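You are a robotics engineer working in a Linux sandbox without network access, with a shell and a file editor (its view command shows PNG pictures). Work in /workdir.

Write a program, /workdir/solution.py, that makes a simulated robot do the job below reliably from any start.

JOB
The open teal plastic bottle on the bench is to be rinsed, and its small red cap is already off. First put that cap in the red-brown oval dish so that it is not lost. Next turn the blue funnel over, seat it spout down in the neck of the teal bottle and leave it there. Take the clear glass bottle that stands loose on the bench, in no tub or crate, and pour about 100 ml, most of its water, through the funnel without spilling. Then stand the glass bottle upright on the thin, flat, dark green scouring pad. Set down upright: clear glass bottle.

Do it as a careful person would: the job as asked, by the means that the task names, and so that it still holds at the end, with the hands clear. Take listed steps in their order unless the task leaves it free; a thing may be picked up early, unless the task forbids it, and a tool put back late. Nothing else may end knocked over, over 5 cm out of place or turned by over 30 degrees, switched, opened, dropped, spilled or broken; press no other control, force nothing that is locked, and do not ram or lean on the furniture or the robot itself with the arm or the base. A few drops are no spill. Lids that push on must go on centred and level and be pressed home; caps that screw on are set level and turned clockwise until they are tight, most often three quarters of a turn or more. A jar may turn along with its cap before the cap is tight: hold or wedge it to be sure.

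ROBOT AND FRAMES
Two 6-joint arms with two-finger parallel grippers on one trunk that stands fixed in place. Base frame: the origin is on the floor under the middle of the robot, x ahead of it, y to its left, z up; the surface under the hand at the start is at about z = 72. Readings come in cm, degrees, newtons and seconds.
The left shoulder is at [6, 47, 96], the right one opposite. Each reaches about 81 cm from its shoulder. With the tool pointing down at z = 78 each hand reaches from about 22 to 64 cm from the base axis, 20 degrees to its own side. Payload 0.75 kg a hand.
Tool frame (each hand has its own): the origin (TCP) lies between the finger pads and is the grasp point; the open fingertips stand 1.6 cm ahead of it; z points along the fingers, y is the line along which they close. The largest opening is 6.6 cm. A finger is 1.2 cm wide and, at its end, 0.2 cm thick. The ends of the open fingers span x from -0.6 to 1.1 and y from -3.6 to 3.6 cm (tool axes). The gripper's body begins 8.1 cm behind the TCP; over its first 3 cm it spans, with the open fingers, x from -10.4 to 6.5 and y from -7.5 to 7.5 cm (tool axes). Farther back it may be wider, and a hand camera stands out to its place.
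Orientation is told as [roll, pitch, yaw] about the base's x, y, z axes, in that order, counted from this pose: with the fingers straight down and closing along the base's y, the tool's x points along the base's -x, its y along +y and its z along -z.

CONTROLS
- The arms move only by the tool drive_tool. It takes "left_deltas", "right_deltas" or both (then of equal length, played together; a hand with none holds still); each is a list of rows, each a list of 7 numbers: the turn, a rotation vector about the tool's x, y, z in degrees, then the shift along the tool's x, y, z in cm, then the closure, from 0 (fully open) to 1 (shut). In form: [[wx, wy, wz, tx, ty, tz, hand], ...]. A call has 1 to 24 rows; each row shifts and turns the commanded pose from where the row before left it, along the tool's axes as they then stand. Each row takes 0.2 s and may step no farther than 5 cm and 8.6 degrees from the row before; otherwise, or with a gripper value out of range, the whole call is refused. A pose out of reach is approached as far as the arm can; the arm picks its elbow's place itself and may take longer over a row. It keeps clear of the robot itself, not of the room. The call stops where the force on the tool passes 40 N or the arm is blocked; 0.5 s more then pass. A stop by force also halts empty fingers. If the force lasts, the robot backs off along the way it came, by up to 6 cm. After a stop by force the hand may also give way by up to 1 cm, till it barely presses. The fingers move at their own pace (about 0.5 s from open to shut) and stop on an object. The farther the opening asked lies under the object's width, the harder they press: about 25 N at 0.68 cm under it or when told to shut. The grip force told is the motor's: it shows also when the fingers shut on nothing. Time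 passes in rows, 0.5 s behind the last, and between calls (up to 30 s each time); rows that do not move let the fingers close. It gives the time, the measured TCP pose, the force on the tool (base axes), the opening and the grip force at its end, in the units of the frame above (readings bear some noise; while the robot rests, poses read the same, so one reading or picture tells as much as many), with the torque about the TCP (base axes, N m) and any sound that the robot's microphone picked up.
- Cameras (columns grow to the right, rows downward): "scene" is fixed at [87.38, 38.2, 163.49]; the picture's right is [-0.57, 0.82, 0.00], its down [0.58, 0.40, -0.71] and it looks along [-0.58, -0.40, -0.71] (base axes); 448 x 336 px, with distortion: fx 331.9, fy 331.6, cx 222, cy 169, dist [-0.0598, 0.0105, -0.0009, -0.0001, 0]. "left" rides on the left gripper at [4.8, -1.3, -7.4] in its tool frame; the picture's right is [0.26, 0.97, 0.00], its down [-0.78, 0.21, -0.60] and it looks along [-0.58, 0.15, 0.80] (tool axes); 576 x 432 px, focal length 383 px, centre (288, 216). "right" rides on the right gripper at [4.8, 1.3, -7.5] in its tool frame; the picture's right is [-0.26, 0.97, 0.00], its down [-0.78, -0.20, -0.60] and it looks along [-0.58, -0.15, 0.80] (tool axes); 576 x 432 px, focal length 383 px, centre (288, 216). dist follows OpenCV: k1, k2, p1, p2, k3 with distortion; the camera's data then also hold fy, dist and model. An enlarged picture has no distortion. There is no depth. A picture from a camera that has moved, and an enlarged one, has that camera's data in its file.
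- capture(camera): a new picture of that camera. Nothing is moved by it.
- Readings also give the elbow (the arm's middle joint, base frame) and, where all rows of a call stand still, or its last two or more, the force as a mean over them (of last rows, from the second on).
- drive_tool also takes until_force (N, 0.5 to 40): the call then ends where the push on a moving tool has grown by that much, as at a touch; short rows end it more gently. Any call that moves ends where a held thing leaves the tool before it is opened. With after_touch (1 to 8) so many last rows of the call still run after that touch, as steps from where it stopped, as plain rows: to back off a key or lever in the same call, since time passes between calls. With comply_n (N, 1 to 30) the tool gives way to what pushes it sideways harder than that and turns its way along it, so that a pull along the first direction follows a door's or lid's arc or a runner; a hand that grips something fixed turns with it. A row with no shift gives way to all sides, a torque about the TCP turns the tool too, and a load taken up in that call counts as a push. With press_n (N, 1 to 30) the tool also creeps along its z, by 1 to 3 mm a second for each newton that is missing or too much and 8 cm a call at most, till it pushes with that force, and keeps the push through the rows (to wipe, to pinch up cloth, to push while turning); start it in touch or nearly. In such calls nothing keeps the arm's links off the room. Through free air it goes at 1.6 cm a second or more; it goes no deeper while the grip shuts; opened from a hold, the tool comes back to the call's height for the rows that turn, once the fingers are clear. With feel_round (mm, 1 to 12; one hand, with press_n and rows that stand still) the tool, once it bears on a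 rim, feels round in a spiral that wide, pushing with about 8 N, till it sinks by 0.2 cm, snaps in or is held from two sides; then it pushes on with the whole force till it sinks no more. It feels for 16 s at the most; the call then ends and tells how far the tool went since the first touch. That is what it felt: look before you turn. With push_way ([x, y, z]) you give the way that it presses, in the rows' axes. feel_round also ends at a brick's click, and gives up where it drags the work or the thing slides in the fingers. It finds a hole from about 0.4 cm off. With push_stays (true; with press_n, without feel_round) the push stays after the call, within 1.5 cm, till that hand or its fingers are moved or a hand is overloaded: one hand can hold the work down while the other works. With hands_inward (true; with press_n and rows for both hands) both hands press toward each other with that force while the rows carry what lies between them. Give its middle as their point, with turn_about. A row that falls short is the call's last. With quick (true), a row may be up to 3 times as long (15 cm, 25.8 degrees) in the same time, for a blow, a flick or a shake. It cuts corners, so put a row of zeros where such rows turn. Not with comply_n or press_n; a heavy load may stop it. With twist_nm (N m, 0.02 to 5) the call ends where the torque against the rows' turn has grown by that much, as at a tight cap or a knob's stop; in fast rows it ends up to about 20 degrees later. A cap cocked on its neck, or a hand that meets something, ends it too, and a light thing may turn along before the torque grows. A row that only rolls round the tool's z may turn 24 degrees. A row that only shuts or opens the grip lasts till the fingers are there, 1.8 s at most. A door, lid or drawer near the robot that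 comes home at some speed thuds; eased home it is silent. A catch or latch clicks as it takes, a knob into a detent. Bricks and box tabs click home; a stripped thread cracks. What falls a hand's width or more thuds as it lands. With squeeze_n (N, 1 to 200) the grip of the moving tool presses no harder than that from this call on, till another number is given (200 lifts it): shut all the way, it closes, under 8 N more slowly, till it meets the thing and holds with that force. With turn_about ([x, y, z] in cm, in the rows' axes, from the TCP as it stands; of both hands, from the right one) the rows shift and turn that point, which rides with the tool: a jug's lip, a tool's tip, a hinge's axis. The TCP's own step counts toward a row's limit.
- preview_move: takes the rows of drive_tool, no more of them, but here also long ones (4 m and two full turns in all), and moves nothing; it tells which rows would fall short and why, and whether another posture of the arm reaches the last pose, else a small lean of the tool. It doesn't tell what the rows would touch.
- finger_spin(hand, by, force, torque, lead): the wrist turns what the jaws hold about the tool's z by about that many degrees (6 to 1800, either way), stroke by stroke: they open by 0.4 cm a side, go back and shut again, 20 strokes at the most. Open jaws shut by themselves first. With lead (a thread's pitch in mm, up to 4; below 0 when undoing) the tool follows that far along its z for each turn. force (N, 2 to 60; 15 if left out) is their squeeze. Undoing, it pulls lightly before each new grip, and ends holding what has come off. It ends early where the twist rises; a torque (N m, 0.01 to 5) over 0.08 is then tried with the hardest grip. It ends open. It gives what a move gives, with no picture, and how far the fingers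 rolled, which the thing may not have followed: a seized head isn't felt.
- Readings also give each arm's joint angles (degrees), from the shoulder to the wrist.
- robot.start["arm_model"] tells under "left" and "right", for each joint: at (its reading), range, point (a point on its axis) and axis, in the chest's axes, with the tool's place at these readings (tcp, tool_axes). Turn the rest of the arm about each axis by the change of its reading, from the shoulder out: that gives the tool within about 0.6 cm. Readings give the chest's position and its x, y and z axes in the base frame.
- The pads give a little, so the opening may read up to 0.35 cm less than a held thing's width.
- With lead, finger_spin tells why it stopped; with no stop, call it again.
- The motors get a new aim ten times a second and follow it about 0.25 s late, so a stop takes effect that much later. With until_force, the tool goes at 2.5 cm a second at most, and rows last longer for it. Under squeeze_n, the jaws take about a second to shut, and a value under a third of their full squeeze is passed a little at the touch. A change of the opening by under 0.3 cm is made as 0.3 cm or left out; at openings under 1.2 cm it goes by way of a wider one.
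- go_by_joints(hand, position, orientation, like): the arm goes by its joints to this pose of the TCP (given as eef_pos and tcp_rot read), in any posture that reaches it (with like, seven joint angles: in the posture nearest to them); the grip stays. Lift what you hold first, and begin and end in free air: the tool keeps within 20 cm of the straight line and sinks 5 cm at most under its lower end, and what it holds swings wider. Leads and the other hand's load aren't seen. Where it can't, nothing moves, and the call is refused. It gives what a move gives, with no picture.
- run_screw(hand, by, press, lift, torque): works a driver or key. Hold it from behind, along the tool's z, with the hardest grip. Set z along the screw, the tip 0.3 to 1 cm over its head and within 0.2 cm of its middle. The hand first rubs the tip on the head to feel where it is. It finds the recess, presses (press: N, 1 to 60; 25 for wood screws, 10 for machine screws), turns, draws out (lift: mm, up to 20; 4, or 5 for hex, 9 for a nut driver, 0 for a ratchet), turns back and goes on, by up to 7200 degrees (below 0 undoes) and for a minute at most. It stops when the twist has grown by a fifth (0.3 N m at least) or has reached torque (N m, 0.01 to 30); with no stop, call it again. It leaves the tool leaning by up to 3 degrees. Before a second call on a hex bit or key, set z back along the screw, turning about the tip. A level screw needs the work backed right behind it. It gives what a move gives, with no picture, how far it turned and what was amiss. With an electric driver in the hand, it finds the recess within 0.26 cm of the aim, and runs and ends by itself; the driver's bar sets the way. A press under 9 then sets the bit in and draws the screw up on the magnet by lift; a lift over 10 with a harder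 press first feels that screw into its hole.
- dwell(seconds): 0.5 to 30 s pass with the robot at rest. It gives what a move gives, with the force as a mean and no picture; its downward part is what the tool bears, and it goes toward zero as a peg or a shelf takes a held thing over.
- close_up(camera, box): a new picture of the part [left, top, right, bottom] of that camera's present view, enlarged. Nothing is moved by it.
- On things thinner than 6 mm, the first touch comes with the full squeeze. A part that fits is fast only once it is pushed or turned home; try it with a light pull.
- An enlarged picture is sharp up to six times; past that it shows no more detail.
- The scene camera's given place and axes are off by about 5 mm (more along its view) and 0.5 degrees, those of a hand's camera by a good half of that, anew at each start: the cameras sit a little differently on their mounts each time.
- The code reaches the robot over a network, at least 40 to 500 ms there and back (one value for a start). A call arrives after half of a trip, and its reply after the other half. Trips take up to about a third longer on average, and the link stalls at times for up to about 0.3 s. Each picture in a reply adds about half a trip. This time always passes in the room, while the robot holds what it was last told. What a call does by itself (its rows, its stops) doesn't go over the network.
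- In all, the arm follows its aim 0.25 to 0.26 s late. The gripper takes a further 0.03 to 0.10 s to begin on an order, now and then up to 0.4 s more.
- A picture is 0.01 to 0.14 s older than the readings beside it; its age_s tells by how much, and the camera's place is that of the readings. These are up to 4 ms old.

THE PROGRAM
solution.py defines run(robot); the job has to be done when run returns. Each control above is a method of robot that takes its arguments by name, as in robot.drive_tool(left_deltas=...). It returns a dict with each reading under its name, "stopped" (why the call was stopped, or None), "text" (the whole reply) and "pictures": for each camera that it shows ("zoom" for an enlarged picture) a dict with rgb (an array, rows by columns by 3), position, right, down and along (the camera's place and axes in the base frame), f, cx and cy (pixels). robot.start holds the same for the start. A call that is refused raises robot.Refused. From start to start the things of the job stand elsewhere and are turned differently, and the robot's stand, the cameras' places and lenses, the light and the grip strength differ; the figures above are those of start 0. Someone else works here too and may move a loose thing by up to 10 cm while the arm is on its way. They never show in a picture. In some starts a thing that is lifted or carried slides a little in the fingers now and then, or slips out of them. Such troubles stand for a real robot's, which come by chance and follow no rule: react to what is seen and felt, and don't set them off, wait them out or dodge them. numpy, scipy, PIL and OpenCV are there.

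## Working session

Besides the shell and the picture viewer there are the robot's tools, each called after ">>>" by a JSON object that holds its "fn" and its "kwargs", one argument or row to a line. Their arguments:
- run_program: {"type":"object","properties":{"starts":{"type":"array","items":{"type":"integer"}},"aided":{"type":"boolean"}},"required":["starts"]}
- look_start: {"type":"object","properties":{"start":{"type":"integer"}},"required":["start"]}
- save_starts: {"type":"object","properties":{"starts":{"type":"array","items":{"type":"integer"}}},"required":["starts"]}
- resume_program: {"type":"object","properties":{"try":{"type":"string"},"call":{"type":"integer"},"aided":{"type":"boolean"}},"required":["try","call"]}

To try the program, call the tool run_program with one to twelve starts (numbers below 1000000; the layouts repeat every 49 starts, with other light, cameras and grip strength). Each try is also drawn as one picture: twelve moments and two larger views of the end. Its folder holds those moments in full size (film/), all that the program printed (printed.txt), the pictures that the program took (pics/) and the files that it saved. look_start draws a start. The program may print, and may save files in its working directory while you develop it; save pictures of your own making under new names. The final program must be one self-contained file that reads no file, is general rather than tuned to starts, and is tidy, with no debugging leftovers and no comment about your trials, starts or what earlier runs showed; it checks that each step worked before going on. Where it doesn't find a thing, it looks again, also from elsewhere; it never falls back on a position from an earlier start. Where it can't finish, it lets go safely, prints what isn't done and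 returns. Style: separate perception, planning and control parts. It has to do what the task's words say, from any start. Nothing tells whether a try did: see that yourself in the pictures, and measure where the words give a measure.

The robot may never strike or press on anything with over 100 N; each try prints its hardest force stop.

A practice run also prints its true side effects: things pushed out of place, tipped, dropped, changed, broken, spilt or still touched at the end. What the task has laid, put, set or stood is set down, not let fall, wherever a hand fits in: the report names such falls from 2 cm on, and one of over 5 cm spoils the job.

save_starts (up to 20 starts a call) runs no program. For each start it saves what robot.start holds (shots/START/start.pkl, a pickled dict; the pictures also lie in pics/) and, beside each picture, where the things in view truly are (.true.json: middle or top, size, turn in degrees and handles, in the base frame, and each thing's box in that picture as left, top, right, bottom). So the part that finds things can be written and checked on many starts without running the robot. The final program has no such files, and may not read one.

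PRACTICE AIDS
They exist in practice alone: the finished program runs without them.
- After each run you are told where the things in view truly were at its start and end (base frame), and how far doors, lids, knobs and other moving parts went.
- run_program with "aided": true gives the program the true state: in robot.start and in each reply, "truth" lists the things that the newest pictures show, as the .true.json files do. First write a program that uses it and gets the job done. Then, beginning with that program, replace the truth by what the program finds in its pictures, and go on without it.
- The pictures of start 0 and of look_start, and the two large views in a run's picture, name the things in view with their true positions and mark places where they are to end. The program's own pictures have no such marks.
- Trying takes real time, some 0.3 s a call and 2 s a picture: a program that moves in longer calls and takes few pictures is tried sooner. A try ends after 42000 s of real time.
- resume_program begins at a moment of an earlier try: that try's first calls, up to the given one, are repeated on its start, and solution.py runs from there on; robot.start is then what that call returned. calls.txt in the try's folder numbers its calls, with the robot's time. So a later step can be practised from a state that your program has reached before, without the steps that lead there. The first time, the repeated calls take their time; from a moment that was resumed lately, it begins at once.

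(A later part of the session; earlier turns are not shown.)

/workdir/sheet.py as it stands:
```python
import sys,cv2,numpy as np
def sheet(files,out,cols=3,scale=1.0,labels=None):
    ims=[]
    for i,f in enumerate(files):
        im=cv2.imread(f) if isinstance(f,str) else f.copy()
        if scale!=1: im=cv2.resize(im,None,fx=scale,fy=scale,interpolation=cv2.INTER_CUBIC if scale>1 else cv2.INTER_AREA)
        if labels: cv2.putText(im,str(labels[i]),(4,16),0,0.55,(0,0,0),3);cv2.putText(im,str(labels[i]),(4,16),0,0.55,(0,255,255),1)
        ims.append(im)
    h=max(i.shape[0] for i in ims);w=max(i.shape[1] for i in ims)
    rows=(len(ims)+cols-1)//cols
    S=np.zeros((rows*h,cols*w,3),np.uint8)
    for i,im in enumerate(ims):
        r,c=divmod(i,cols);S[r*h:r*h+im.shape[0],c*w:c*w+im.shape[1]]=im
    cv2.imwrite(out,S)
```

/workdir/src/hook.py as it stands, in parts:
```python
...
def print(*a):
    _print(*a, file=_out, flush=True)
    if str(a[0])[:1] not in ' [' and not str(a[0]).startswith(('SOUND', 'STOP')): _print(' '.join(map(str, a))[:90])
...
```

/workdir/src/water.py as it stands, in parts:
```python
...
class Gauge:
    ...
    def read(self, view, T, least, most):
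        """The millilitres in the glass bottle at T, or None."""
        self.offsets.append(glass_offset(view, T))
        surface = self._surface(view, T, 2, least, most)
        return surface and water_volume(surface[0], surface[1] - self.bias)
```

View /workdir/runs/050_start337/film.png

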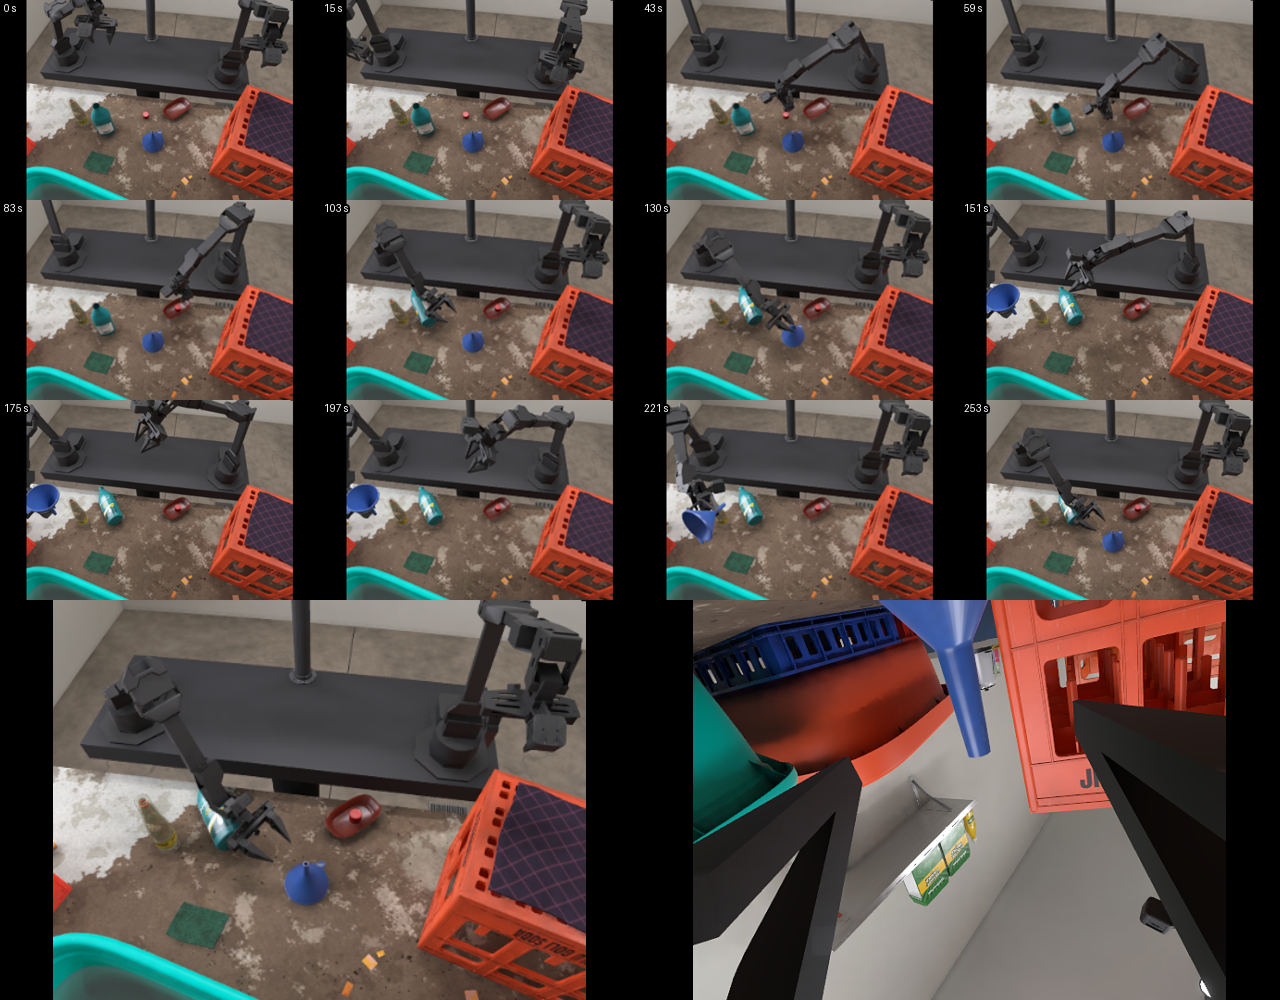

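```bash
cd /workdir && cat runs/050_start337/trace.txt | cut -c1-200 | sed -n 1,60p
```

```text
[0s c0] survey
  plan left 2.0 [ 44.  -5.  83.  -0. 108.  -1.] [46.  22.8 39.7 29.9  3.7] 0.1s
  plan right 2.2 [ 47.   8.  66.   3. 110.  33.] [46.  28.7 39.7 31.3  3.7] 0.0s
  plan left 1.9 [ 12. -11.  89.  -0. 107.  -3.] [46.  45.7 39.7 32.1  3.7] 0.1s
  plan right 2.0 [ 21.  -4.  81.   3. 107.  37.] [46.  46.  39.7 33.2  3.7] 0.0s
  v3 c2 left spot funnel: [46.37 11.53 70.3 ] ax [ 0.02 -0.01  1.  ] sup 0.91 vis 1.00 
  v3 c2 left spot oval dish: [25.09 22.03 71.51] ax [-0.   -0.01  1.  ] sup 0.96 vis 0.60 
  v3 c2 left spot scouring pad: [ 60.68 -13.34  69.85] ax [-0.01  0.02  1.  ] sup 0.99 vis 1.00 
  v4 c4 right spot teal bottle: [ 43.48 -13.57  71.88] ax [-0.   -0.02  1.  ] sup 0.81 vis 1.00 
  v4 c4 right spot glass bottle: [ 40.94 -27.28  72.02] ax [-0.01 -0.    1.  ] sup 0.62 vis 1.00 
  v4 c4 right spot red cap: [32.44  5.88 71.9 ] ax [-0.    0.01  1.  ] sup 0.96 vis 1.00 
  v4 c4 right spot scouring pad: [ 60.8  -13.19  72.89] ax [0.02 0.05 1.  ] sup 0.97 vis 0.64 
  v6 c8 right spot glass bottle: [ 41.24 -27.47  72.16] ax [-0.01 -0.    1.  ] sup 0.54 vis 1.00 
  v7 c9 scene spot teal bottle: [ 42.9  -15.53  71.67] ax [0.02 0.01 1.  ] sup 0.71 vis 1.00 
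  v7 c9 scene spot funnel: [47.02 10.6  71.97] ax [0. 0. 1.] sup 0.93 vis 1.00 
  v7 c9 scene spot oval dish: [25.85 20.78 72.07] ax [ 0. -0.  1.] sup 0.83 vis 1.00 
  v7 c9 scene spot scouring pad: [ 61.75 -14.1   72.29] ax [0. 0. 1.] sup 0.97 vis 1.00 
[15s c9] cap_into_dish
[15s c9] inspect left oval dish
  plan right 0.4 [  0. -11.  78.   0. 112.   0.] [27.1 46.  44.5 37.3 17.6] 0.0s
  plan left 0.9 [ 52. -36. 148.   3.  53.  -9.] [17.7 46.  19.6  8.6 13.5] 0.2s
  v8 c12 left spot glass bottle: [ 41.22 -27.78  70.26] ax [-0.    0.01  1.  ] sup 0.81 vis 1.00 
  v8 c12 left spot funnel: [47.86 10.84 70.02] ax [ 0.02 -0.01  1.  ] sup 0.89 vis 0.97 
  v8 c12 left spot oval dish: [26.05 21.1  70.2 ] ax [0.01 0.05 1.  ] sup 0.74 vis 1.00 
  v8 c12 left spot red cap: [32.47  5.12 70.53] ax [-0.01  0.    1.  ] sup 0.95 vis 1.00 
  v8 c12 left spot scouring pad: [55.89 -6.91 73.36] ax [0.23 0.05 0.97] sup 0.89 vis 1.00 
  plan left 1.1 [  0. -22.  88.   0. 113.   0.] [44.7 46.  44.5 35.1  8.5] 0.0s
  plan left 5.6 [58. 35. 79. -0. 65. -2.] [ 9.7 43.6 11.  10.8 21.5] 1.8s
  plan right None 0.3s
[30s c13] pick left red cap
[30s c13] inspect left red cap
  plan left 0.9 [ 60.  -2. 122.  -0.  46.   0.] [15.8 46.  18.7  8.5 20.1] 0.3s
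  v9 c15 left spot teal bottle: [ 52.52 -26.59  68.2 ] ax [-0.    0.03  1.  ] sup 0.56 vis 0.84 
  v9 c15 left spot glass bottle: [ 41.37 -27.54  70.31] ax [ 0.01 -0.    1.  ] sup 0.90 vis 1.00 
  v9 c15 left spot red cap: [32.47  5.59 71.04] ax [-0.   -0.01  1.  ] sup 0.93 vis 1.00 
  v9 c15 left spot scouring pad: [ 62.28 -13.34  69.72] ax [0.   0.01 1.  ] sup 0.98 vis 1.00 
  plan left 5.2 [57. 35. 80. -0. 65. -3.] [ 9.8 44.  11.  10.8 21.3] 1.7s
[42s c16] close_in left red cap   
  v10 c18 left track red cap: [32.34  5.5  71.63] ax [ 0.   -0.03  1.  ] sup 0.86 vis 1.00 
  v11 c21 left track red cap: [32.46  5.46 71.55] ax [ 0.01 -0.02  1.  ] sup 0.91 vis 1.00 
  v12 c35 in hand red cap: height 2.32 slide 0.0 gap 3.44
  plan left 3.7 [ 52.  10. 123.  -0.  47.   4.] [16.  46.   9.3  6.3 18.6] 0.1s
  plan left 3.7 [ 52.  10. 123.  -0.  47.   4.] [16.  46.   9.3  6.3 18.6] 0.1s
  v13 c37 in hand red cap: height 2.32 slide 0.0 gap 3.44
  v14 c38 left track oval dish: [25.34 22.34 71.4 ] ax [0. 0. 1.] sup 1.03 vis 0.20 
[76s c42] let_go left  
  v15 c49 left track oval dish: [25.84 21.82 71.4 ] ax [0.01 0.   1.  ] sup 0.85 vis 0.66 
  cap in dish (array([ 0.83, -0.07,  0.64]), np.float64(1.0))
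[85s c49] seat_funnel
  plan left 1.0 [  0. -11.  78.   0. 112.   0.] [45.5 46.  44.5 37.3  8.5] 0.0s
  plan left None 0.2s
  plan right 6.1 [ 49.  41. 118. -13. -59.   5.] [ 6.7 46.   6.5  9.3 29. ] 1.3s
[90s c50] pick right funnel
[90s c50] inspect right funnel
  plan right 0.9 [55. 33. 62.  1. 70. -6.] [17.1 37.  22.7 21.1 28.3] 0.1s
  v16 c52 right spot funnel: [46.94 12.03 71.76] ax [-0.01 -0.02  1.  ] sup 0.94 vis 1.00 
  plan right 6.2 [ 51.  41. 115. -11. -57.   4.] [ 7.7 46.   6.5  9.2 29.1] 0.9s
[103s c53] close_in right funnel   
  v17 c55 right track funnel: [46.23 10.49 72.57] ax [ 0. -0.  1.] sup 0.82 vis 0.35 
  v18 c59 right track funnel: [46.21 10.51 72.53] ax [0. 0. 1.] sup 0.77 vis 0.38 
```

```bash
cd /workdir && cat src/plan.py
```

```text
# ========================================================================================================================
# Planning
# ========================================================================================================================

TALL = BENCH + 36.0  # no other gear on the bench stands higher
EASY_LIFT, HARD_LIFT = 10.8, 12.0  # N m on a shoulder: up to the first it surely rises, past the second it may stall
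STAND = np.array([17.0, 83.0])  # front and top of the robot's own stand
HAND_BALLS = np.array([(0, 0, -10.5, 3.0), (0, 4.8, -9.8, 2.7), (0, -4.8, -9.8, 2.7), (4.4, 0, -8.6, 2.2),
                       (-4.5, 0, -10.8, 2.5), (-8.2, 0, -10.4, 2.6), (0, 0, -14.5, 3.6), (0, 0, -19, 3.8)])
FINGER_BALLS = np.array([(0.4, 0.1, 0.6, 0.9), (0.5, 0.7, -2.2, 1.5), (0.6, 1.2, -5.5, 2.1)])


class Kinematics:
    """Closed-form kinematics of one arm: waist, shoulder, elbow and a roll-pitch-roll wrist."""

    JOINTS = [0, 1, 3, 4, 5, 6]

    def __init__(self, model, chest):
        T, points, axes = np.eye(4), [], []
        for j in self.JOINTS:
            point, axis = np.array(model["point"][j]), model["axis"][j]
            points.append(apply(T, point))
            axes.append(T[:3, :3] @ axis)
            R = turn(axis, -model["at"][j])
            T = T @ pose(R, point - R @ point)
        self.shoulder = points[1] + chest
        self.upper = points[2] - points[1]
        self.fore = np.linalg.norm(points[4] - points[2])
        self.hand = np.linalg.norm(apply(T, model["tcp"]) - points[4])
        self.sign = np.sign([axis[np.argmax(np.abs(axis))] for axis in axes])
        self.limits = np.array(model["range"])[self.JOINTS]

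    def frames(self, q):
        """Elbow, wrist, and the tool's position and axes, for joint angles of shape (..., 6)."""
        q = np.moveaxis(np.asarray(q, float) * self.sign, -1, 0)
        R = about_z(q[0]) @ about_y(q[1])
        elbow = self.shoulder + R @ self.upper
        R = R @ about_y(q[2])
        wrist = elbow + self.fore * R[..., 2]
        R = R @ about_z(q[3]) @ about_y(q[4]) @ about_z(q[5])
        return elbow, wrist, wrist + self.hand * R[..., 2], R

    def forward(self, q):
        _, _, tcp, R = self.frames(q)
        return pose(R, tcp)

    def burden(self, q, load):
        """The torque (N m) that the arm's own weight and a load (kg) put on the shoulder."""
        elbow, wrist, tcp, _ = self.frames(q)
        lever = sum(mass * (point - self.shoulder) for mass, point in ((0.96, elbow), (1.01, wrist), (0.41 + load, tcp)))
        return 0.0981 * np.sum(lever * about_z(np.asarray(q, float)[..., 0] * self.sign[0])[..., 0], -1)

    def solutions(self, T, margin=2.0):
        """The joint angles (none, one or two sets) that put the tool at T."""
        x, y, h = T[:3, 3] - self.hand * T[:3, 2] - self.shoulder
        upper, span = np.linalg.norm(self.upper), np.sqrt(x * x + y * y + h * h)
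        if not 8.0 < span < upper + self.fore - 0.8:
            return []
        lean = np.degrees(np.arctan2(self.upper[0], self.upper[2]))
        rise = np.degrees(np.arccos((upper ** 2 + span ** 2 - self.fore ** 2) / (2 * upper * span)))
        bend = np.degrees(np.arccos((span ** 2 - upper ** 2 - self.fore ** 2) / (2 * upper * self.fore)))
        waist = np.degrees(np.arctan2(y, x))
        shoulder = np.degrees(np.arctan2(np.hypot(x, y), h)) - rise - lean
        elbow = bend + lean
        W = (about_z(waist) @ about_y(shoulder + elbow)).T @ T[:3, :3]
        roll = np.degrees(np.arctan2(W[1, 2], W[0, 2]))
        pitch = np.degrees(np.arccos(np.clip(W[2, 2], -1, 1)))
        spin = np.degrees(np.arctan2(W[2, 1], -W[2, 0]))
        found = []
        for wrist in ((roll, pitch, spin), (roll + 180, -pitch, spin + 180)):
            q = wrap(np.array((waist, shoulder, elbow) + wrist) * self.sign)
            if np.all(q > self.limits[:, 0] + margin) and np.all(q < self.limits[:, 1] - margin):
                found.append(q)
        return found

    def nearest(self, T, like, margin=2.0):
        found = self.solutions(T, margin)
        return min(found, key=lambda q: np.abs(q - like).sum()) if found else None


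def moved_balls(T, balls):
    return np.c_[apply(T, balls[:, :3]), balls[:, 3]]


class Room:
    """Where the things are believed to be, and which parts of the bench are taken by other gear."""

    STEP, MOST_SLACK = 2.0, 1.4
    CELLS = bench_grid((0, 110), (-90, 90), STEP)
    REACH = bench_grid((16, 77), (-58, 56), 1.0).reshape(-1, 3)

    def __init__(self):
        self.poses, self.doubts = {}, {}
        self.riders = {}  # for a thing: the thing that sits on it, and its pose there
        self.slack = 0.0  # cm taken off the things' generous balls where there is no way otherwise
        self.set_clutter(np.ones(self.CELLS.shape[:2], np.uint8))

    def set_clutter(self, taken):
        self.free = np.minimum(cv2.distanceTransform(1 - taken, cv2.DIST_L2, 5), 50) * self.STEP

    def put(self, thing, T, doubt):
        self.poses[thing], self.doubts[thing] = T, doubt
        if thing in self.riders:
            rider, seat = self.riders[thing]
            self.put(rider, T @ seat, doubt)

    def seat(self, rider, base, seat):
        self.riders[base] = rider, seat
        self.put(base, self.poses[base], 1.5)

    def shift(self, thing, by, doubt):
        """Move a thing, with what it sits on or carries."""
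        base = next((base for base, (rider, _) in self.riders.items() if rider is thing), thing)
        self.put(base, shifted(self.poses[base], by), doubt)

    def place(self, thing):
        return self.poses[thing][:3, 3]

    def haunts(self, thing):
        """The places on the bench where a thing may be by now."""
        if thing not in self.poses:
            return self.REACH
        return self.REACH[np.linalg.norm(self.REACH - self.place(thing), axis=1) < 14 + self.doubts[thing]]

    def free_spots(self, thing):
        """Places between the two arms where a thing could stand well clear of all else, the best first."""
        spots, balls = bench_grid((28, 60), (-24, 25), 4.0).reshape(-1, 3), self.balls([thing])
        clear = np.minimum((cdist(spots[:, :2], balls[:, :2]) - balls[:, 3]).min(1), self.clutter_gap(spots) - 5)
        merit = np.minimum(clear, 14) - np.linalg.norm(spots - [44, 0, BENCH], axis=1) / 5
        return [spots[k] for k in np.argsort(-merit)[:20] if clear[k] > 8]

    def note(self, thing, seen):
        """Take a sighting of a thing on the bench into account, if it is the best so far or the thing has been moved."""
        T = pose(turn_onto(seen.T[:3, 2], UP) @ seen.T[:3, :3], [*seen.T[:2, 3], BENCH])
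        moved = thing in self.poses and distance(T, self.poses[thing])[0] > 1.6 * (seen.doubt + self.doubts[thing])
        if moved or seen.doubt <= self.doubts.get(thing, np.inf):
            self.put(thing, T, seen.doubt)

    def balls(self, skip=()):
        balls = [moved_balls(T, thing.balls) for thing, T in self.poses.items() if thing not in skip]
        return np.vstack([np.zeros((0, 4)), *balls]) - [0, 0, 0, self.slack]

    def clutter_gap(self, points):
        index = np.moveaxis((points[..., :2] - self.CELLS[0, 0, :2]) / self.STEP, -1, 0)
        return np.hypot(map_coordinates(self.free, index, order=1, mode="nearest"), np.maximum(points[..., 2] - TALL, 0))


def arm_balls(arm, q, loaded=True):
    """Balls round the arm, its hand and its load, for a table of joint angles: centres and radii."""
    fingers = FINGER_BALLS + [0, arm.gap / 2, 0, 0]
    balls = [HAND_BALLS, fingers, fingers * [1, -1, 1, 1]]
    if loaded and arm.load:
        balls.append(moved_balls(arm.hold, arm.load.balls))
    balls = np.vstack(balls)
    elbow, wrist, tcp, R = arm.kin.frames(q)
    links = [elbow + share * (wrist - elbow) for share in np.linspace(0, 0.84, 6)]
    centres = np.concatenate([np.stack(links, 1), tcp[:, None] + balls[:, :3] @ np.swapaxes(R, 1, 2)], 1)
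    return centres, np.r_[np.full(len(links), 4.0), balls[:, 3]]


def rest_poses(arm):
    return [pose(tool_axes(0, 90), arm.kin.shoulder + [ahead, 0, 22]) for ahead in (22, 28)]


Plan = namedtuple("Plan", "cost path line label")  # the path leads to the first posture of the line


class Planner:
    """Chooses postures and paths for one arm among the things, the clutter and the other arm."""

    WANTED = np.array([4.0, 4.0, 2.0, 3.0, 7.0])  # cm from: things, other arm, bench, stand, clutter
    NEEDED = np.array([0.2, 1.0, -1.0, 0.0, -1.0])

    def __init__(self, arm, other, room):
        self.arm, self.other, self.room, self.kin = arm, other, room, arm.kin

    def _other_balls(self, ahead=True):
        """Balls round the other arm; with `ahead`, also round its load and along the line that it is about to follow."""
        centres, radii = arm_balls(self.other, np.vstack([self.other.q, *self.other.ahead * ahead]), ahead)
        return np.c_[centres.reshape(-1, 3), np.tile(radii, len(centres))]

    def gaps(self, q, skip=()):
        """The least clearance from each kind of obstacle over a table of joint angles."""
        centres, radii = arm_balls(self.arm, np.atleast_2d(q))
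        x, z = centres[..., 0], centres[..., 2]
        found = []
        for balls in (self.room.balls((*skip, self.arm.load, self.other.load)), self._other_balls()):
            apart = cdist(centres.reshape(-1, 3), balls[:, :3]) - balls[:, 3]
            found.append(apart.min(1, initial=50.0).reshape(x.shape))
        found += [z - BENCH, np.hypot(np.maximum(x - STAND[0], 0), np.maximum(z - STAND[1], 0)), self.room.clutter_gap(centres)]
        return np.array([(gap - radii).min() for gap in found])

    def hidden(self, eye, points, skip):
        """The share of the points that things or the other arm hide from an eye."""
        balls = np.vstack([self.room.balls((*skip, self.other.load)), self._other_balls(False)])
        ways = points - eye
        along = np.clip((balls[:, :3] - eye) @ ways.T / np.sum(ways ** 2, 1), 0, 0.9)
        miss = np.linalg.norm(eye + along[..., None] * ways - balls[:, None, :3], axis=-1)
        return np.mean(np.any(miss < balls[:, 3:], 0))

    def _joint_line(self, first, poses):
        """The postures that follow these poses from a first one without a jump, or None."""
        line = [first]
        for T in poses:
            q = self.kin.nearest(T, line[-1])
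            if q is None or np.abs(q - line[-1]).max() > 22:
                return None
            line.append(q)
        return np.array(line)

    def _strain(self, line, fine, lifted):
        """A cost for a joint near its limit, a full stretch, a heavy lift and, in fine work, a straight wrist."""
        room = np.minimum(line - self.kin.limits[:, 0], self.kin.limits[:, 1] - line).min()
        return (3 * ramp(room, 15, 3) ** 2 + 6 * ramp(line[:, 2].min(), 65, 35) ** 2
                + 5 * max(self.kin.burden(line, lifted).max() - EASY_LIFT, 0) ** 2
                + fine * 5 * ramp(np.abs(line[:, 4]).min(), 28, 5) ** 2)

    def lines(self, options, skip, fine, lifted):
        """For options (cost, key poses, label): the feasible ones as (cost, joint line, label), best first."""
        found = []
        for cost, keys, label in options:
            starts = self.kin.solutions(keys[0])
            if not starts or not self.kin.solutions(keys[-1]):
                continue
            poses = [T for a, b in zip(keys, keys[1:]) for T in straight(a, b, 2.0)]
            for line in filter(lambda line: line is not None, (self._joint_line(q, poses) for q in starts)):
                gaps = self.gaps(line, skip)
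                if np.all(gaps > self.NEEDED):
                    crowding = 10 * np.sum(ramp(gaps, self.WANTED, self.NEEDED) ** 2)
                    travel = np.abs(line[0] - self.arm.q).sum() / 200 + 0.5 * (line[0, 4] * self.arm.q[4] < 0)
                    found.append((cost + crowding + travel + self._strain(line, fine, lifted), line, label))
        return sorted(found, key=lambda a: a[0])

    def _exits(self, q, waist):
        """This posture, others above it and drawn back from it, and one swung round to this angle of the waist."""
        T = self.kin.forward(q)
        back = unit((self.kin.shoulder - T[:3, 3]) * [1, 1, 0])
        ways = [rise * UP + pull for rise in (0, 6, 12, 20, 28, 36) for pull in (0 * back, 10 * back, 20 * back, -8 * T[:3, 2])]
        postures = [self.kin.nearest(shifted(T, way), q) for way in ways[1:]]
        return [q, np.r_[waist, q[1:]]] + [a for a in postures if a is not None and abs(a[0] - q[0]) < 50]

    def _leg(self, a, b, least, upright):
        """Whether the straight way between two postures keeps the clearances, and the load upright and light enough."""
        q = np.linspace(a, b, 3 + int(np.abs(b - a).max() / 2.5))
        if upright < 180 and (self.kin.frames(q)[3] @ self.arm.hold[:3, 2])[:, 2].min() < np.cos(np.radians(upright)):
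            return False
        if self.arm.load and b[1] < a[1] - 1:
            burdens = self.kin.burden(np.vstack([self.arm.q, q]), self.arm.load.mass)
            if burdens.max() > max(burdens[0] + 0.2, HARD_LIFT):
                return False
        return np.all(self.gaps(q[::5]) >= least) and np.all(self.gaps(q) >= least)

    def route(self, goal, care, upright):
        """Joint waypoints to a posture, or None.

        `care` is the share of the wanted clearance that is kept, and `upright` how far the load may lean on the way."""
        start, wanted = self.arm.q, self.NEEDED + care * (self.WANTED - self.NEEDED)
        at_start, at_goal = (np.minimum(self.gaps(q) - 0.4, wanted) for q in (start, goal))
        outs = [q for q in self._exits(start, goal[0]) if self._leg(start, q, at_start, upright)]
        ins = [q for q in self._exits(goal, start[0]) if self._leg(q, goal, at_goal, upright)]
        paths = [np.array([start, a, b, goal]) for a in outs for b in ins]
        paths.sort(key=lambda path: np.linalg.norm(np.diff(path, axis=0) * [1, 1, 1, 0.4, 0.4, 0.2], axis=1).sum())
        for least in (wanted, np.minimum(at_start, at_goal)):
            for path in paths:
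                if self._leg(path[1], path[2], least, upright):
                    return path[1:]
        return None

    def choose(self, options, skip=(), fine=True, lifted=0.0, then=None):
        """A plan for the best option that can be reached from here, or None.

        `lifted` is the mass that has to be raised along an option, and `then` plans what is to follow it."""
        weighed, viable = [], []
        for cost, line, label in self.lines(options, skip, fine, lifted):
            if len(weighed) < 12 and all(np.abs(line[0] - q).max() > 18 for q in weighed):
                weighed.append(line[0])
                sequel = then(line[-1], label) if then else Plan(0.0, None, None, None)
                viable += [(cost + sequel.cost, line, label)] if sequel else []
        leans = (30, 50) if self.arm.load is GLASS else (180,)
        for concession, (care, upright) in enumerate(product((1.0, 0.4), leans)):
            for cost, line, label in sorted(viable, key=lambda a: a[0]):
                path = self.route(line[0], care, upright)
                if path is not None:
                    return Plan(cost + 2 * concession, path, line, label)
        return None

    def holding(self, thing, grip, q):
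        """A planner for this arm as it would be at q, with a thing in this grip."""
        arm = copy(self.arm)
        arm.q, arm.load, arm.hold = q, thing, centred(inverse(grip))
        return Planner(arm, self.other, self.room)

    def finding(self, thing, place):
        """A planner for this arm as it would be with both hands empty and at rest, and a thing standing at a place."""
        arms, room = [copy(self.arm), copy(self.other)], copy(self.room)
        for arm in arms:
            arm.q, arm.ahead, arm.load, arm.gap = arm.kin.solutions(rest_poses(arm)[0])[0], [], None, arm.OPENING
        room.poses = {**room.poses, thing: pose(np.eye(3), place)}
        return Planner(*arms, room)

    def placings(self, place, ways):
        """Options that take the load along these ways about a place."""
        return [(cost, [shifted(T, place) @ inverse(self.arm.hold) for T in keys], label) for cost, keys, label in ways]

    def pickings(self, thing, grips):
        """Options that take up a thing by these grips."""
        T = self.room.poses[thing]
        return [(cost, [T @ shifted(grip, stations[0]), T @ grip, shifted(T @ grip, 7 * UP)], (grip, stations))
                for cost, grip, stations in grips]

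    def plan_carry(self, errand):
        """A plan to bring the load to the start of one of the errand's ways."""
        options = self.placings(apply(self.room.poses[errand.target], errand.goal), errand.ways)
        return self.choose(options, errand.skip, lifted=errand.lifted)

    def plan_pick(self, errand):
        """A plan to take up the errand's thing such that it can then be brought to its goal."""
        def then(q, label):
            return self.holding(errand.thing, label[0], q).plan_carry(errand)

        return self.choose(self.pickings(errand.thing, errand.grips), [errand.thing], lifted=errand.thing.mass, then=then)

    def viewpoints(self, points, best_range, best_dip, skip=()):
        """Options that aim the hand's camera at the middle of some points."""
        past_fingers = unit([0.4, -0.3, 1] if self.arm.load else [0, -0.22, 1])
        for azimuth, steeper, farther in product(range(-120, 121, 15), (0, 15, -15, -30), (0, 6, 12, 20, 30)):
            R = tool_axes(azimuth, best_dip + steeper)
            T = pose(R, np.mean(points, 0) - R @ apply(self.arm.mount, (best_range + farther) * past_fingers))
            if self.kin.solutions(T):
                blocked = self.hidden(apply(T, self.arm.mount[:3, 3]), np.array(points), skip)
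                yield 15 * blocked + farther / 5 + abs(steeper) / 15, [T], T
```

```bash
cd /workdir && cat multi.py | head -40; cat dev.py; python multi.py 2 1 fit 050_start337:8,9
```

```text
# usage: multi.py cols scale plain|fit RUN:ids RUN:ids ...
from dev import *
ims=[];labs=[]
for a in sys.argv[4:]:
    run,ids=a.split(':'); Vs=views(run)
    for i in map(int,ids.split(',')):
        V=Vs[i]; ims.append(overlay(mkview(V),[] if sys.argv[3]=='plain' else [(BYNAME[n],T if T is not None else E) for _,n,T,_,E in V['seen'] if (T is not None or E is not None and sys.argv[3]=='exp') and n in BYNAME],shade=False)); labs.append(f"{run[-3:]} {i} {V['cam']}")
sheet(ims,'tmp/a.png',int(sys.argv[1]),float(sys.argv[2]),labs)
import pickle,json,sys,glob,os
for _f in ('kin','cam','see','water','plan','ways','arm'): exec(open(f'/workdir/src/{_f}.py').read())
from sheet import sheet
np.set_printoptions(precision=2,suppress=True,linewidth=170)
def rectify(v,base,z0,z1,half,ppc=40,axis=UP,grid=True):
    base=np.array(base,float); side=unit(np.cross(base-v.eye,axis))
    zs=np.arange(z1,z0,-1/ppc); ys=np.arange(-half,half,1/ppc)
    G=base+zs[:,None,None]*axis+ys[None,:,None]*side
    uv=v.project(G).astype(np.float32)
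    im=cv2.remap(np.ascontiguousarray(v.rgb[...,::-1]),uv[...,0],uv[...,1],cv2.INTER_CUBIC)
    if grid:
        for z in range(int(np.ceil(z0)),int(z1)+1):
            r=int(round((z1-z)*ppc)); cv2.putText(im,str(z),(0,r+4),0,.4,(255,255,0),1)
            for y in range(-int(half),int(half)+1): cv2.circle(im,(int(round((y+half)*ppc)),r),1,(0,0,255) if y==0 else (255,255,0),-1)
    return im
def logview(l):
    return View(l['pic'],screens=[apply(l['T'],b) for b in finger_bodies(l['gap'])] if l['cam']!='scene' else ())
def overlay(v,items,scale=1,shade=True):
    im=np.ascontiguousarray(v.rgb[...,::-1]).copy()
    if shade:
        e=cv2.morphologyEx(v.open,cv2.MORPH_GRADIENT,np.ones((2,2),np.uint8))>0; im[e]=(255,0,255)
    im=cv2.resize(im,None,fx=scale,fy=scale,interpolation=cv2.INTER_CUBIC)
    for thing,T in items:
        for p in [thing.patch]:
            for u in v.project(p.outline(T,v.eye,120)[0]):
                u=(u+0.5)*scale-0.5
                if abs(u).max()<5000: cv2.circle(im,(int(round(u[0]*16)),int(round(u[1]*16))),12,(0,255,255),-1,cv2.LINE_AA,4)
    return im
def load(run): return pickle.load(open(glob.glob(f'runs/{run}*')[0]+'/log.pkl','rb'))
def runpic(run,name):
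    d=glob.glob(f'runs/{run}*')[0]; p=json.load(open(f'{d}/pics/{name}.json')); p['rgb']=cv2.imread(f'{d}/pics/{name}.png')[...,::-1]; return p
BYNAME={t.name:t for t in list(globals().values()) if isinstance(t,Thing)}
def views(run):
    D=pickle.load(open(glob.glob(f'runs/{run}*')[0]+'/views.pkl','rb'))
    for V in D['views']: V['pic']['rgb']=cv2.imdecode(V['pic']['rgb'],1)
    return D['views']
def mkview(V): return View(V['pic'],None if V['cam']=='scene' else V['cam'],V['screens'])
```

View /workdir/tmp/a.png

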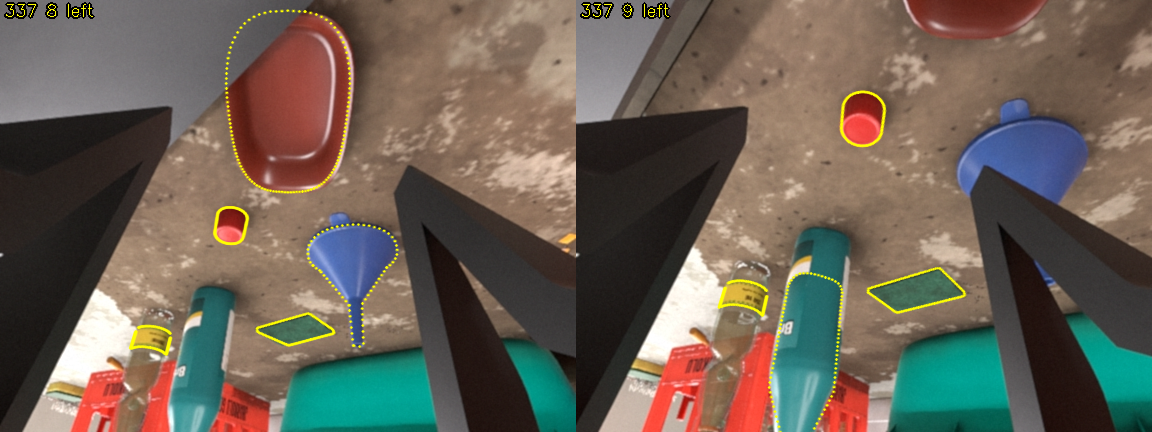

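```bash
cd /workdir && cat > t_outl.py <<'EOF'
import re,glob,sys,numpy as np,pickle
rows=[];allr=[]
for d in sorted(glob.glob('runs/04[4-9]_*')+glob.glob('runs/05*')):
    try: L=open(d+'/trace.txt').read().splitlines()
    except: continue
    seq={}; epoch={}
    for l in L:
        m=re.match(r'\s+v(\d+) c(\d+) (\w+) spot (.+?): \[(.+?)\] ax \[(.+?)\] sup (\S+) vis (\S+)',l)
        if m:
            seq.setdefault(m[4],[]).append((int(m[1]),m[3],np.array(m[5].split(),float),np.array(m[6].split(),float),float(m[7]),float(m[8])))
    for n,S in seq.items():
        for k,s in enumerate(S):
            nb=[S[j] for j in (k-2,k-1,k+1,k+2) if 0<=j<len(S)]
            if len(nb)<2: continue
            dist=min(np.linalg.norm(s[2][:2]-o[2][:2]) for o in nb)
            r=(d[5:],n,s[0],s[1],round(dist,1),round(s[2][2]-72,1),round(np.degrees(np.arccos(min(1,s[3][2]/np.linalg.norm(s[3])))),1),s[4],s[5])
            allr.append(r)
            if dist>4: print(*r)
import collections
for n in sorted({r[1] for r in allr}):
    for cam in ('hand','scene'):
        G=np.array([r[4:] for r in allr if r[1]==n and (r[3]=='scene')==(cam=='scene') and r[4]<=4])
        print(n,cam,len(G),'z',np.percentile(G[:,1],[1,50,99]),'tilt',np.percentile(G[:,2],[50,95,99]),'sup',np.percentile(G[:,3],[2,10,25,50]))
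EOF
python t_outl.py
```

```text
044_start276 funnel 18 left 6.9 -0.4 1.8 0.74 0.64
044_start276 teal bottle 4 right 4.1 0.4 3.8 0.73 1.0
044_start285 funnel 24 right 16.5 -1.2 1.1 0.94 1.0
044_start288 scouring pad 74 right 5.4 -1.7 9.4 0.69 0.76
044_start288 teal bottle 13 left 11.7 -2.9 2.4 0.56 0.84
044_start292 teal bottle 4 right 4.5 0.5 3.1 0.58 1.0
044_start292 scouring pad 4 right 5.9 2.0 8.1 0.96 1.0
044_start293 funnel 18 left 6.3 -0.2 2.6 0.9 1.0
045_start295 scouring pad 35 right 4.7 -0.7 4.6 0.93 1.0
045_start297 scouring pad 31 right 9.9 -0.7 6.2 0.63 1.0
045_start298 scouring pad 7 scene 5.1 -0.1 0.6 0.76 1.0
045_start298 teal bottle 7 scene 4.9 0.1 0.0 0.78 1.0
045_start298 glass bottle 7 scene 4.9 -0.0 0.0 0.71 1.0
045_start300 oval dish 15 left 6.1 -2.1 2.9 0.81 0.7
045_start301 scouring pad 33 right 8.6 1.5 4.6 0.95 0.81
045_start301 oval dish 114 right 4.6 -1.4 8.1 0.56 0.78
045_start302 funnel 9 right 5.6 1.5 2.9 0.93 0.81
045_start302 oval dish 44 right 14.1 0.4 2.9 0.56 0.56
045_start303 funnel 18 left 4.9 -0.9 1.1 0.92 0.85
045_start304 funnel 3 left 5.0 -1.9 4.6 0.93 1.0
045_start304 red cap 3 left 4.9 -2.0 2.9 0.94 1.0
045_start304 scouring pad 3 left 4.2 -2.4 4.6 0.98 1.0
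045_start305 red cap 6 right 4.3 0.0 0.8 0.96 0.62
046_start301 scouring pad 9 left 8.7 -1.4 8.6 1.0 0.68
046_start307 scouring pad 4 right 8.4 1.6 1.8 0.97 1.0
046_start307 teal bottle 4 right 4.3 -0.9 2.9 0.77 0.72
046_start307 teal bottle 9 left 10.8 -2.8 0.8 0.73 0.59
046_start307 glass bottle 4 right 4.9 0.1 5.1 0.74 1.0
046_start307 glass bottle 8 left 4.4 1.3 2.1 0.96 1.0
046_start312 teal bottle 31 right 8.5 -0.8 0.0 0.56 0.59
046_start314 scouring pad 31 right 4.4 0.4 4.6 0.98 0.6
046_start314 red cap 4 right 4.5 -0.6 2.4 0.94 0.61
046_start315 scouring pad 3 left 4.3 -1.5 2.3 0.99 1.0
046_start315 teal bottle 8 left 7.1 -2.4 0.8 0.61 0.77
047_start288 teal bottle 35 right 6.6 -0.8 0.0 0.57 0.63
047_start306 funnel 22 left 5.7 -0.4 1.7 0.87 0.98
047_start311 funnel 19 left 5.7 -1.2 1.8 0.94 1.0
047_start316 scouring pad 3 left 4.6 0.7 6.6 0.99 1.0
047_start316 scouring pad 8 left 4.5 1.7 6.7 0.97 1.0
047_start316 glass bottle 9 left 5.1 0.7 2.9 0.93 0.6
047_start317 teal bottle 12 left 6.7 -2.9 0.6 0.64 0.56
047_start323 teal bottle 4 right 4.5 0.9 2.9 0.83 1.0
047_start323 scouring pad 4 right 4.0 2.3 1.8 0.95 0.59
048_start323 teal bottle 4 right 4.5 0.8 2.4 0.83 1.0
048_start323 scouring pad 4 right 4.2 2.2 1.8 0.91 0.59
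048_start323 scouring pad 130 scene 5.1 0.2 0.0 0.99 0.88
048_start326 funnel 9 right 4.5 1.0 1.8 0.94 0.87
048_start327 glass bottle 4 right 4.6 0.2 2.9 0.59 1.0
048_start327 scouring pad 4 right 5.2 0.6 6.7 1.0 0.93
048_start327 scouring pad 9 left 12.3 0.4 4.7 0.78 1.0
048_start327 scouring pad 36 right 4.8 -0.6 4.6 0.96 0.82
048_start330 glass bottle 9 left 4.3 -1.1 1.6 0.89 1.0
048_start333 scouring pad 4 right 4.8 -0.4 6.2 0.96 1.0
048_start333 glass bottle 35 right 4.1 -1.3 2.4 0.8 1.0
048_start334 funnel 25 right 17.3 -0.6 0.6 0.89 1.0
048_start334 oval dish 25 right 19.6 -0.7 11.5 0.59 0.74
049_start323 teal bottle 4 right 4.6 0.7 2.1 0.81 1.0
049_start323 glass bottle 19 left 4.6 -2.5 2.1 0.62 1.0
049_start323 glass bottle 26 left 4.3 -2.1 1.1 0.57 0.97
049_start323 scouring pad 4 right 4.2 2.4 1.8 0.96 0.59
049_start323 scouring pad 19 left 6.9 1.5 4.6 0.75 0.8
049_start323 scouring pad 26 left 5.9 1.7 5.1 0.73 0.8
049_start383 funnel 25 right 17.3 -0.5 1.1 0.92 1.0
049_start383 oval dish 25 right 20.2 -0.5 12.6 0.56 0.72
049_start402 funnel 3 left 4.6 -1.2 5.4 0.92 1.0
049_start402 red cap 3 left 4.1 -0.9 2.9 0.93 1.0
049_start402 scouring pad 3 left 4.4 -1.9 4.6 0.97 1.0
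050_start336 glass bottle 17 left 4.4 0.3 0.6 0.75 1.0
050_start337 scouring pad 8 left 8.0 1.4 13.6 0.89 1.0
050_start337 teal bottle 9 left 14.7 -3.8 1.7 0.56 0.84
050_start338 oval dish 36 right 5.8 3.0 4.0 0.72 1.0
050_start339 glass bottle 76 right 21.1 0.6 2.9 0.74 1.0
050_start341 scouring pad 4 right 4.6 1.7 8.6 1.0 1.0
050_start343 teal bottle 32 right 5.5 -0.6 3.8 0.69 0.78
050_start344 scouring pad 38 right 4.7 -1.1 4.6 1.01 0.97
050_start345 oval dish 39 right 16.0 0.1 8.1 0.63 0.61
050_start372 teal bottle 4 right 4.3 0.8 2.4 0.79 1.0
050_start372 teal bottle 29 right 5.0 0.0 2.4 0.71 0.68
050_start372 glass bottle 4 right 6.1 -0.2 3.8 0.44 1.0
050_start372 glass bottle 41 right 4.0 1.4 3.6 0.75 1.0
050_start372 scouring pad 4 right 4.9 2.2 1.8 0.94 0.59
050_start372 scouring pad 9 left 4.3 0.1 1.6 0.9 0.71
050_start372 scouring pad 29 right 6.7 0.0 1.8 0.89 0.57
050_start432 funnel 25 right 16.6 -0.9 1.7 0.9 1.0
funnel hand 261 z [-2.62 -0.8   1.42] tilt [1.8  4.1  5.02] sup [0.72 0.82 0.87 0.91]
funnel scene 88 z [-0.2    0.     0.113] tilt [0.   0.39 0.6 ] sup [0.8   0.867 0.9   0.93 ]
glass bottle hand 216 z [-3.1  0.   1.5] tilt [2.1   4.7   5.285] sup [0.45   0.5    0.6475 0.785 ]
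glass bottle scene 94 z [-0.1   -0.1    0.007] tilt [0. 0. 0.] sup [0.46 0.54 0.59 0.66]
oval dish hand 177 z [-1.724  0.     1.9  ] tilt [1.8   6.44  7.332] sup [0.5904 0.7    0.81   0.86  ]
oval dish scene 168 z [-0.4 -0.1  0.1] tilt [0.  0.6 0.6] sup [0.6534 0.727  0.82   0.87  ]
red cap hand 175 z [-1.852 -0.2    0.826] tilt [1.3  3.73 5.4 ] sup [0.77  0.874 0.91  0.94 ]
red cap scene 55 z [-0.1  0.   0. ] tilt [0. 0. 0.] sup [0.77  0.834 0.95  0.97 ]
scouring pad hand 327 z [-2.374 -0.3    3.474] tilt [3.3   6.4   7.674] sup [0.6756 0.886  0.95   0.98  ]
scouring pad scene 153 z [-0.048  0.2    0.4  ] tilt [0.  0.6 0.6] sup [0.72  0.824 0.95  0.99 ]
teal bottle hand 212 z [-2.945 -0.3    1.567] tilt [1.8   4.045 6.502] sup [0.57 0.63 0.71 0.78]
teal bottle scene 167 z [-0.368 -0.1    0.2  ] tilt [0.   0.6  0.97] sup [0.6332 0.68   0.71   0.75  ]
```

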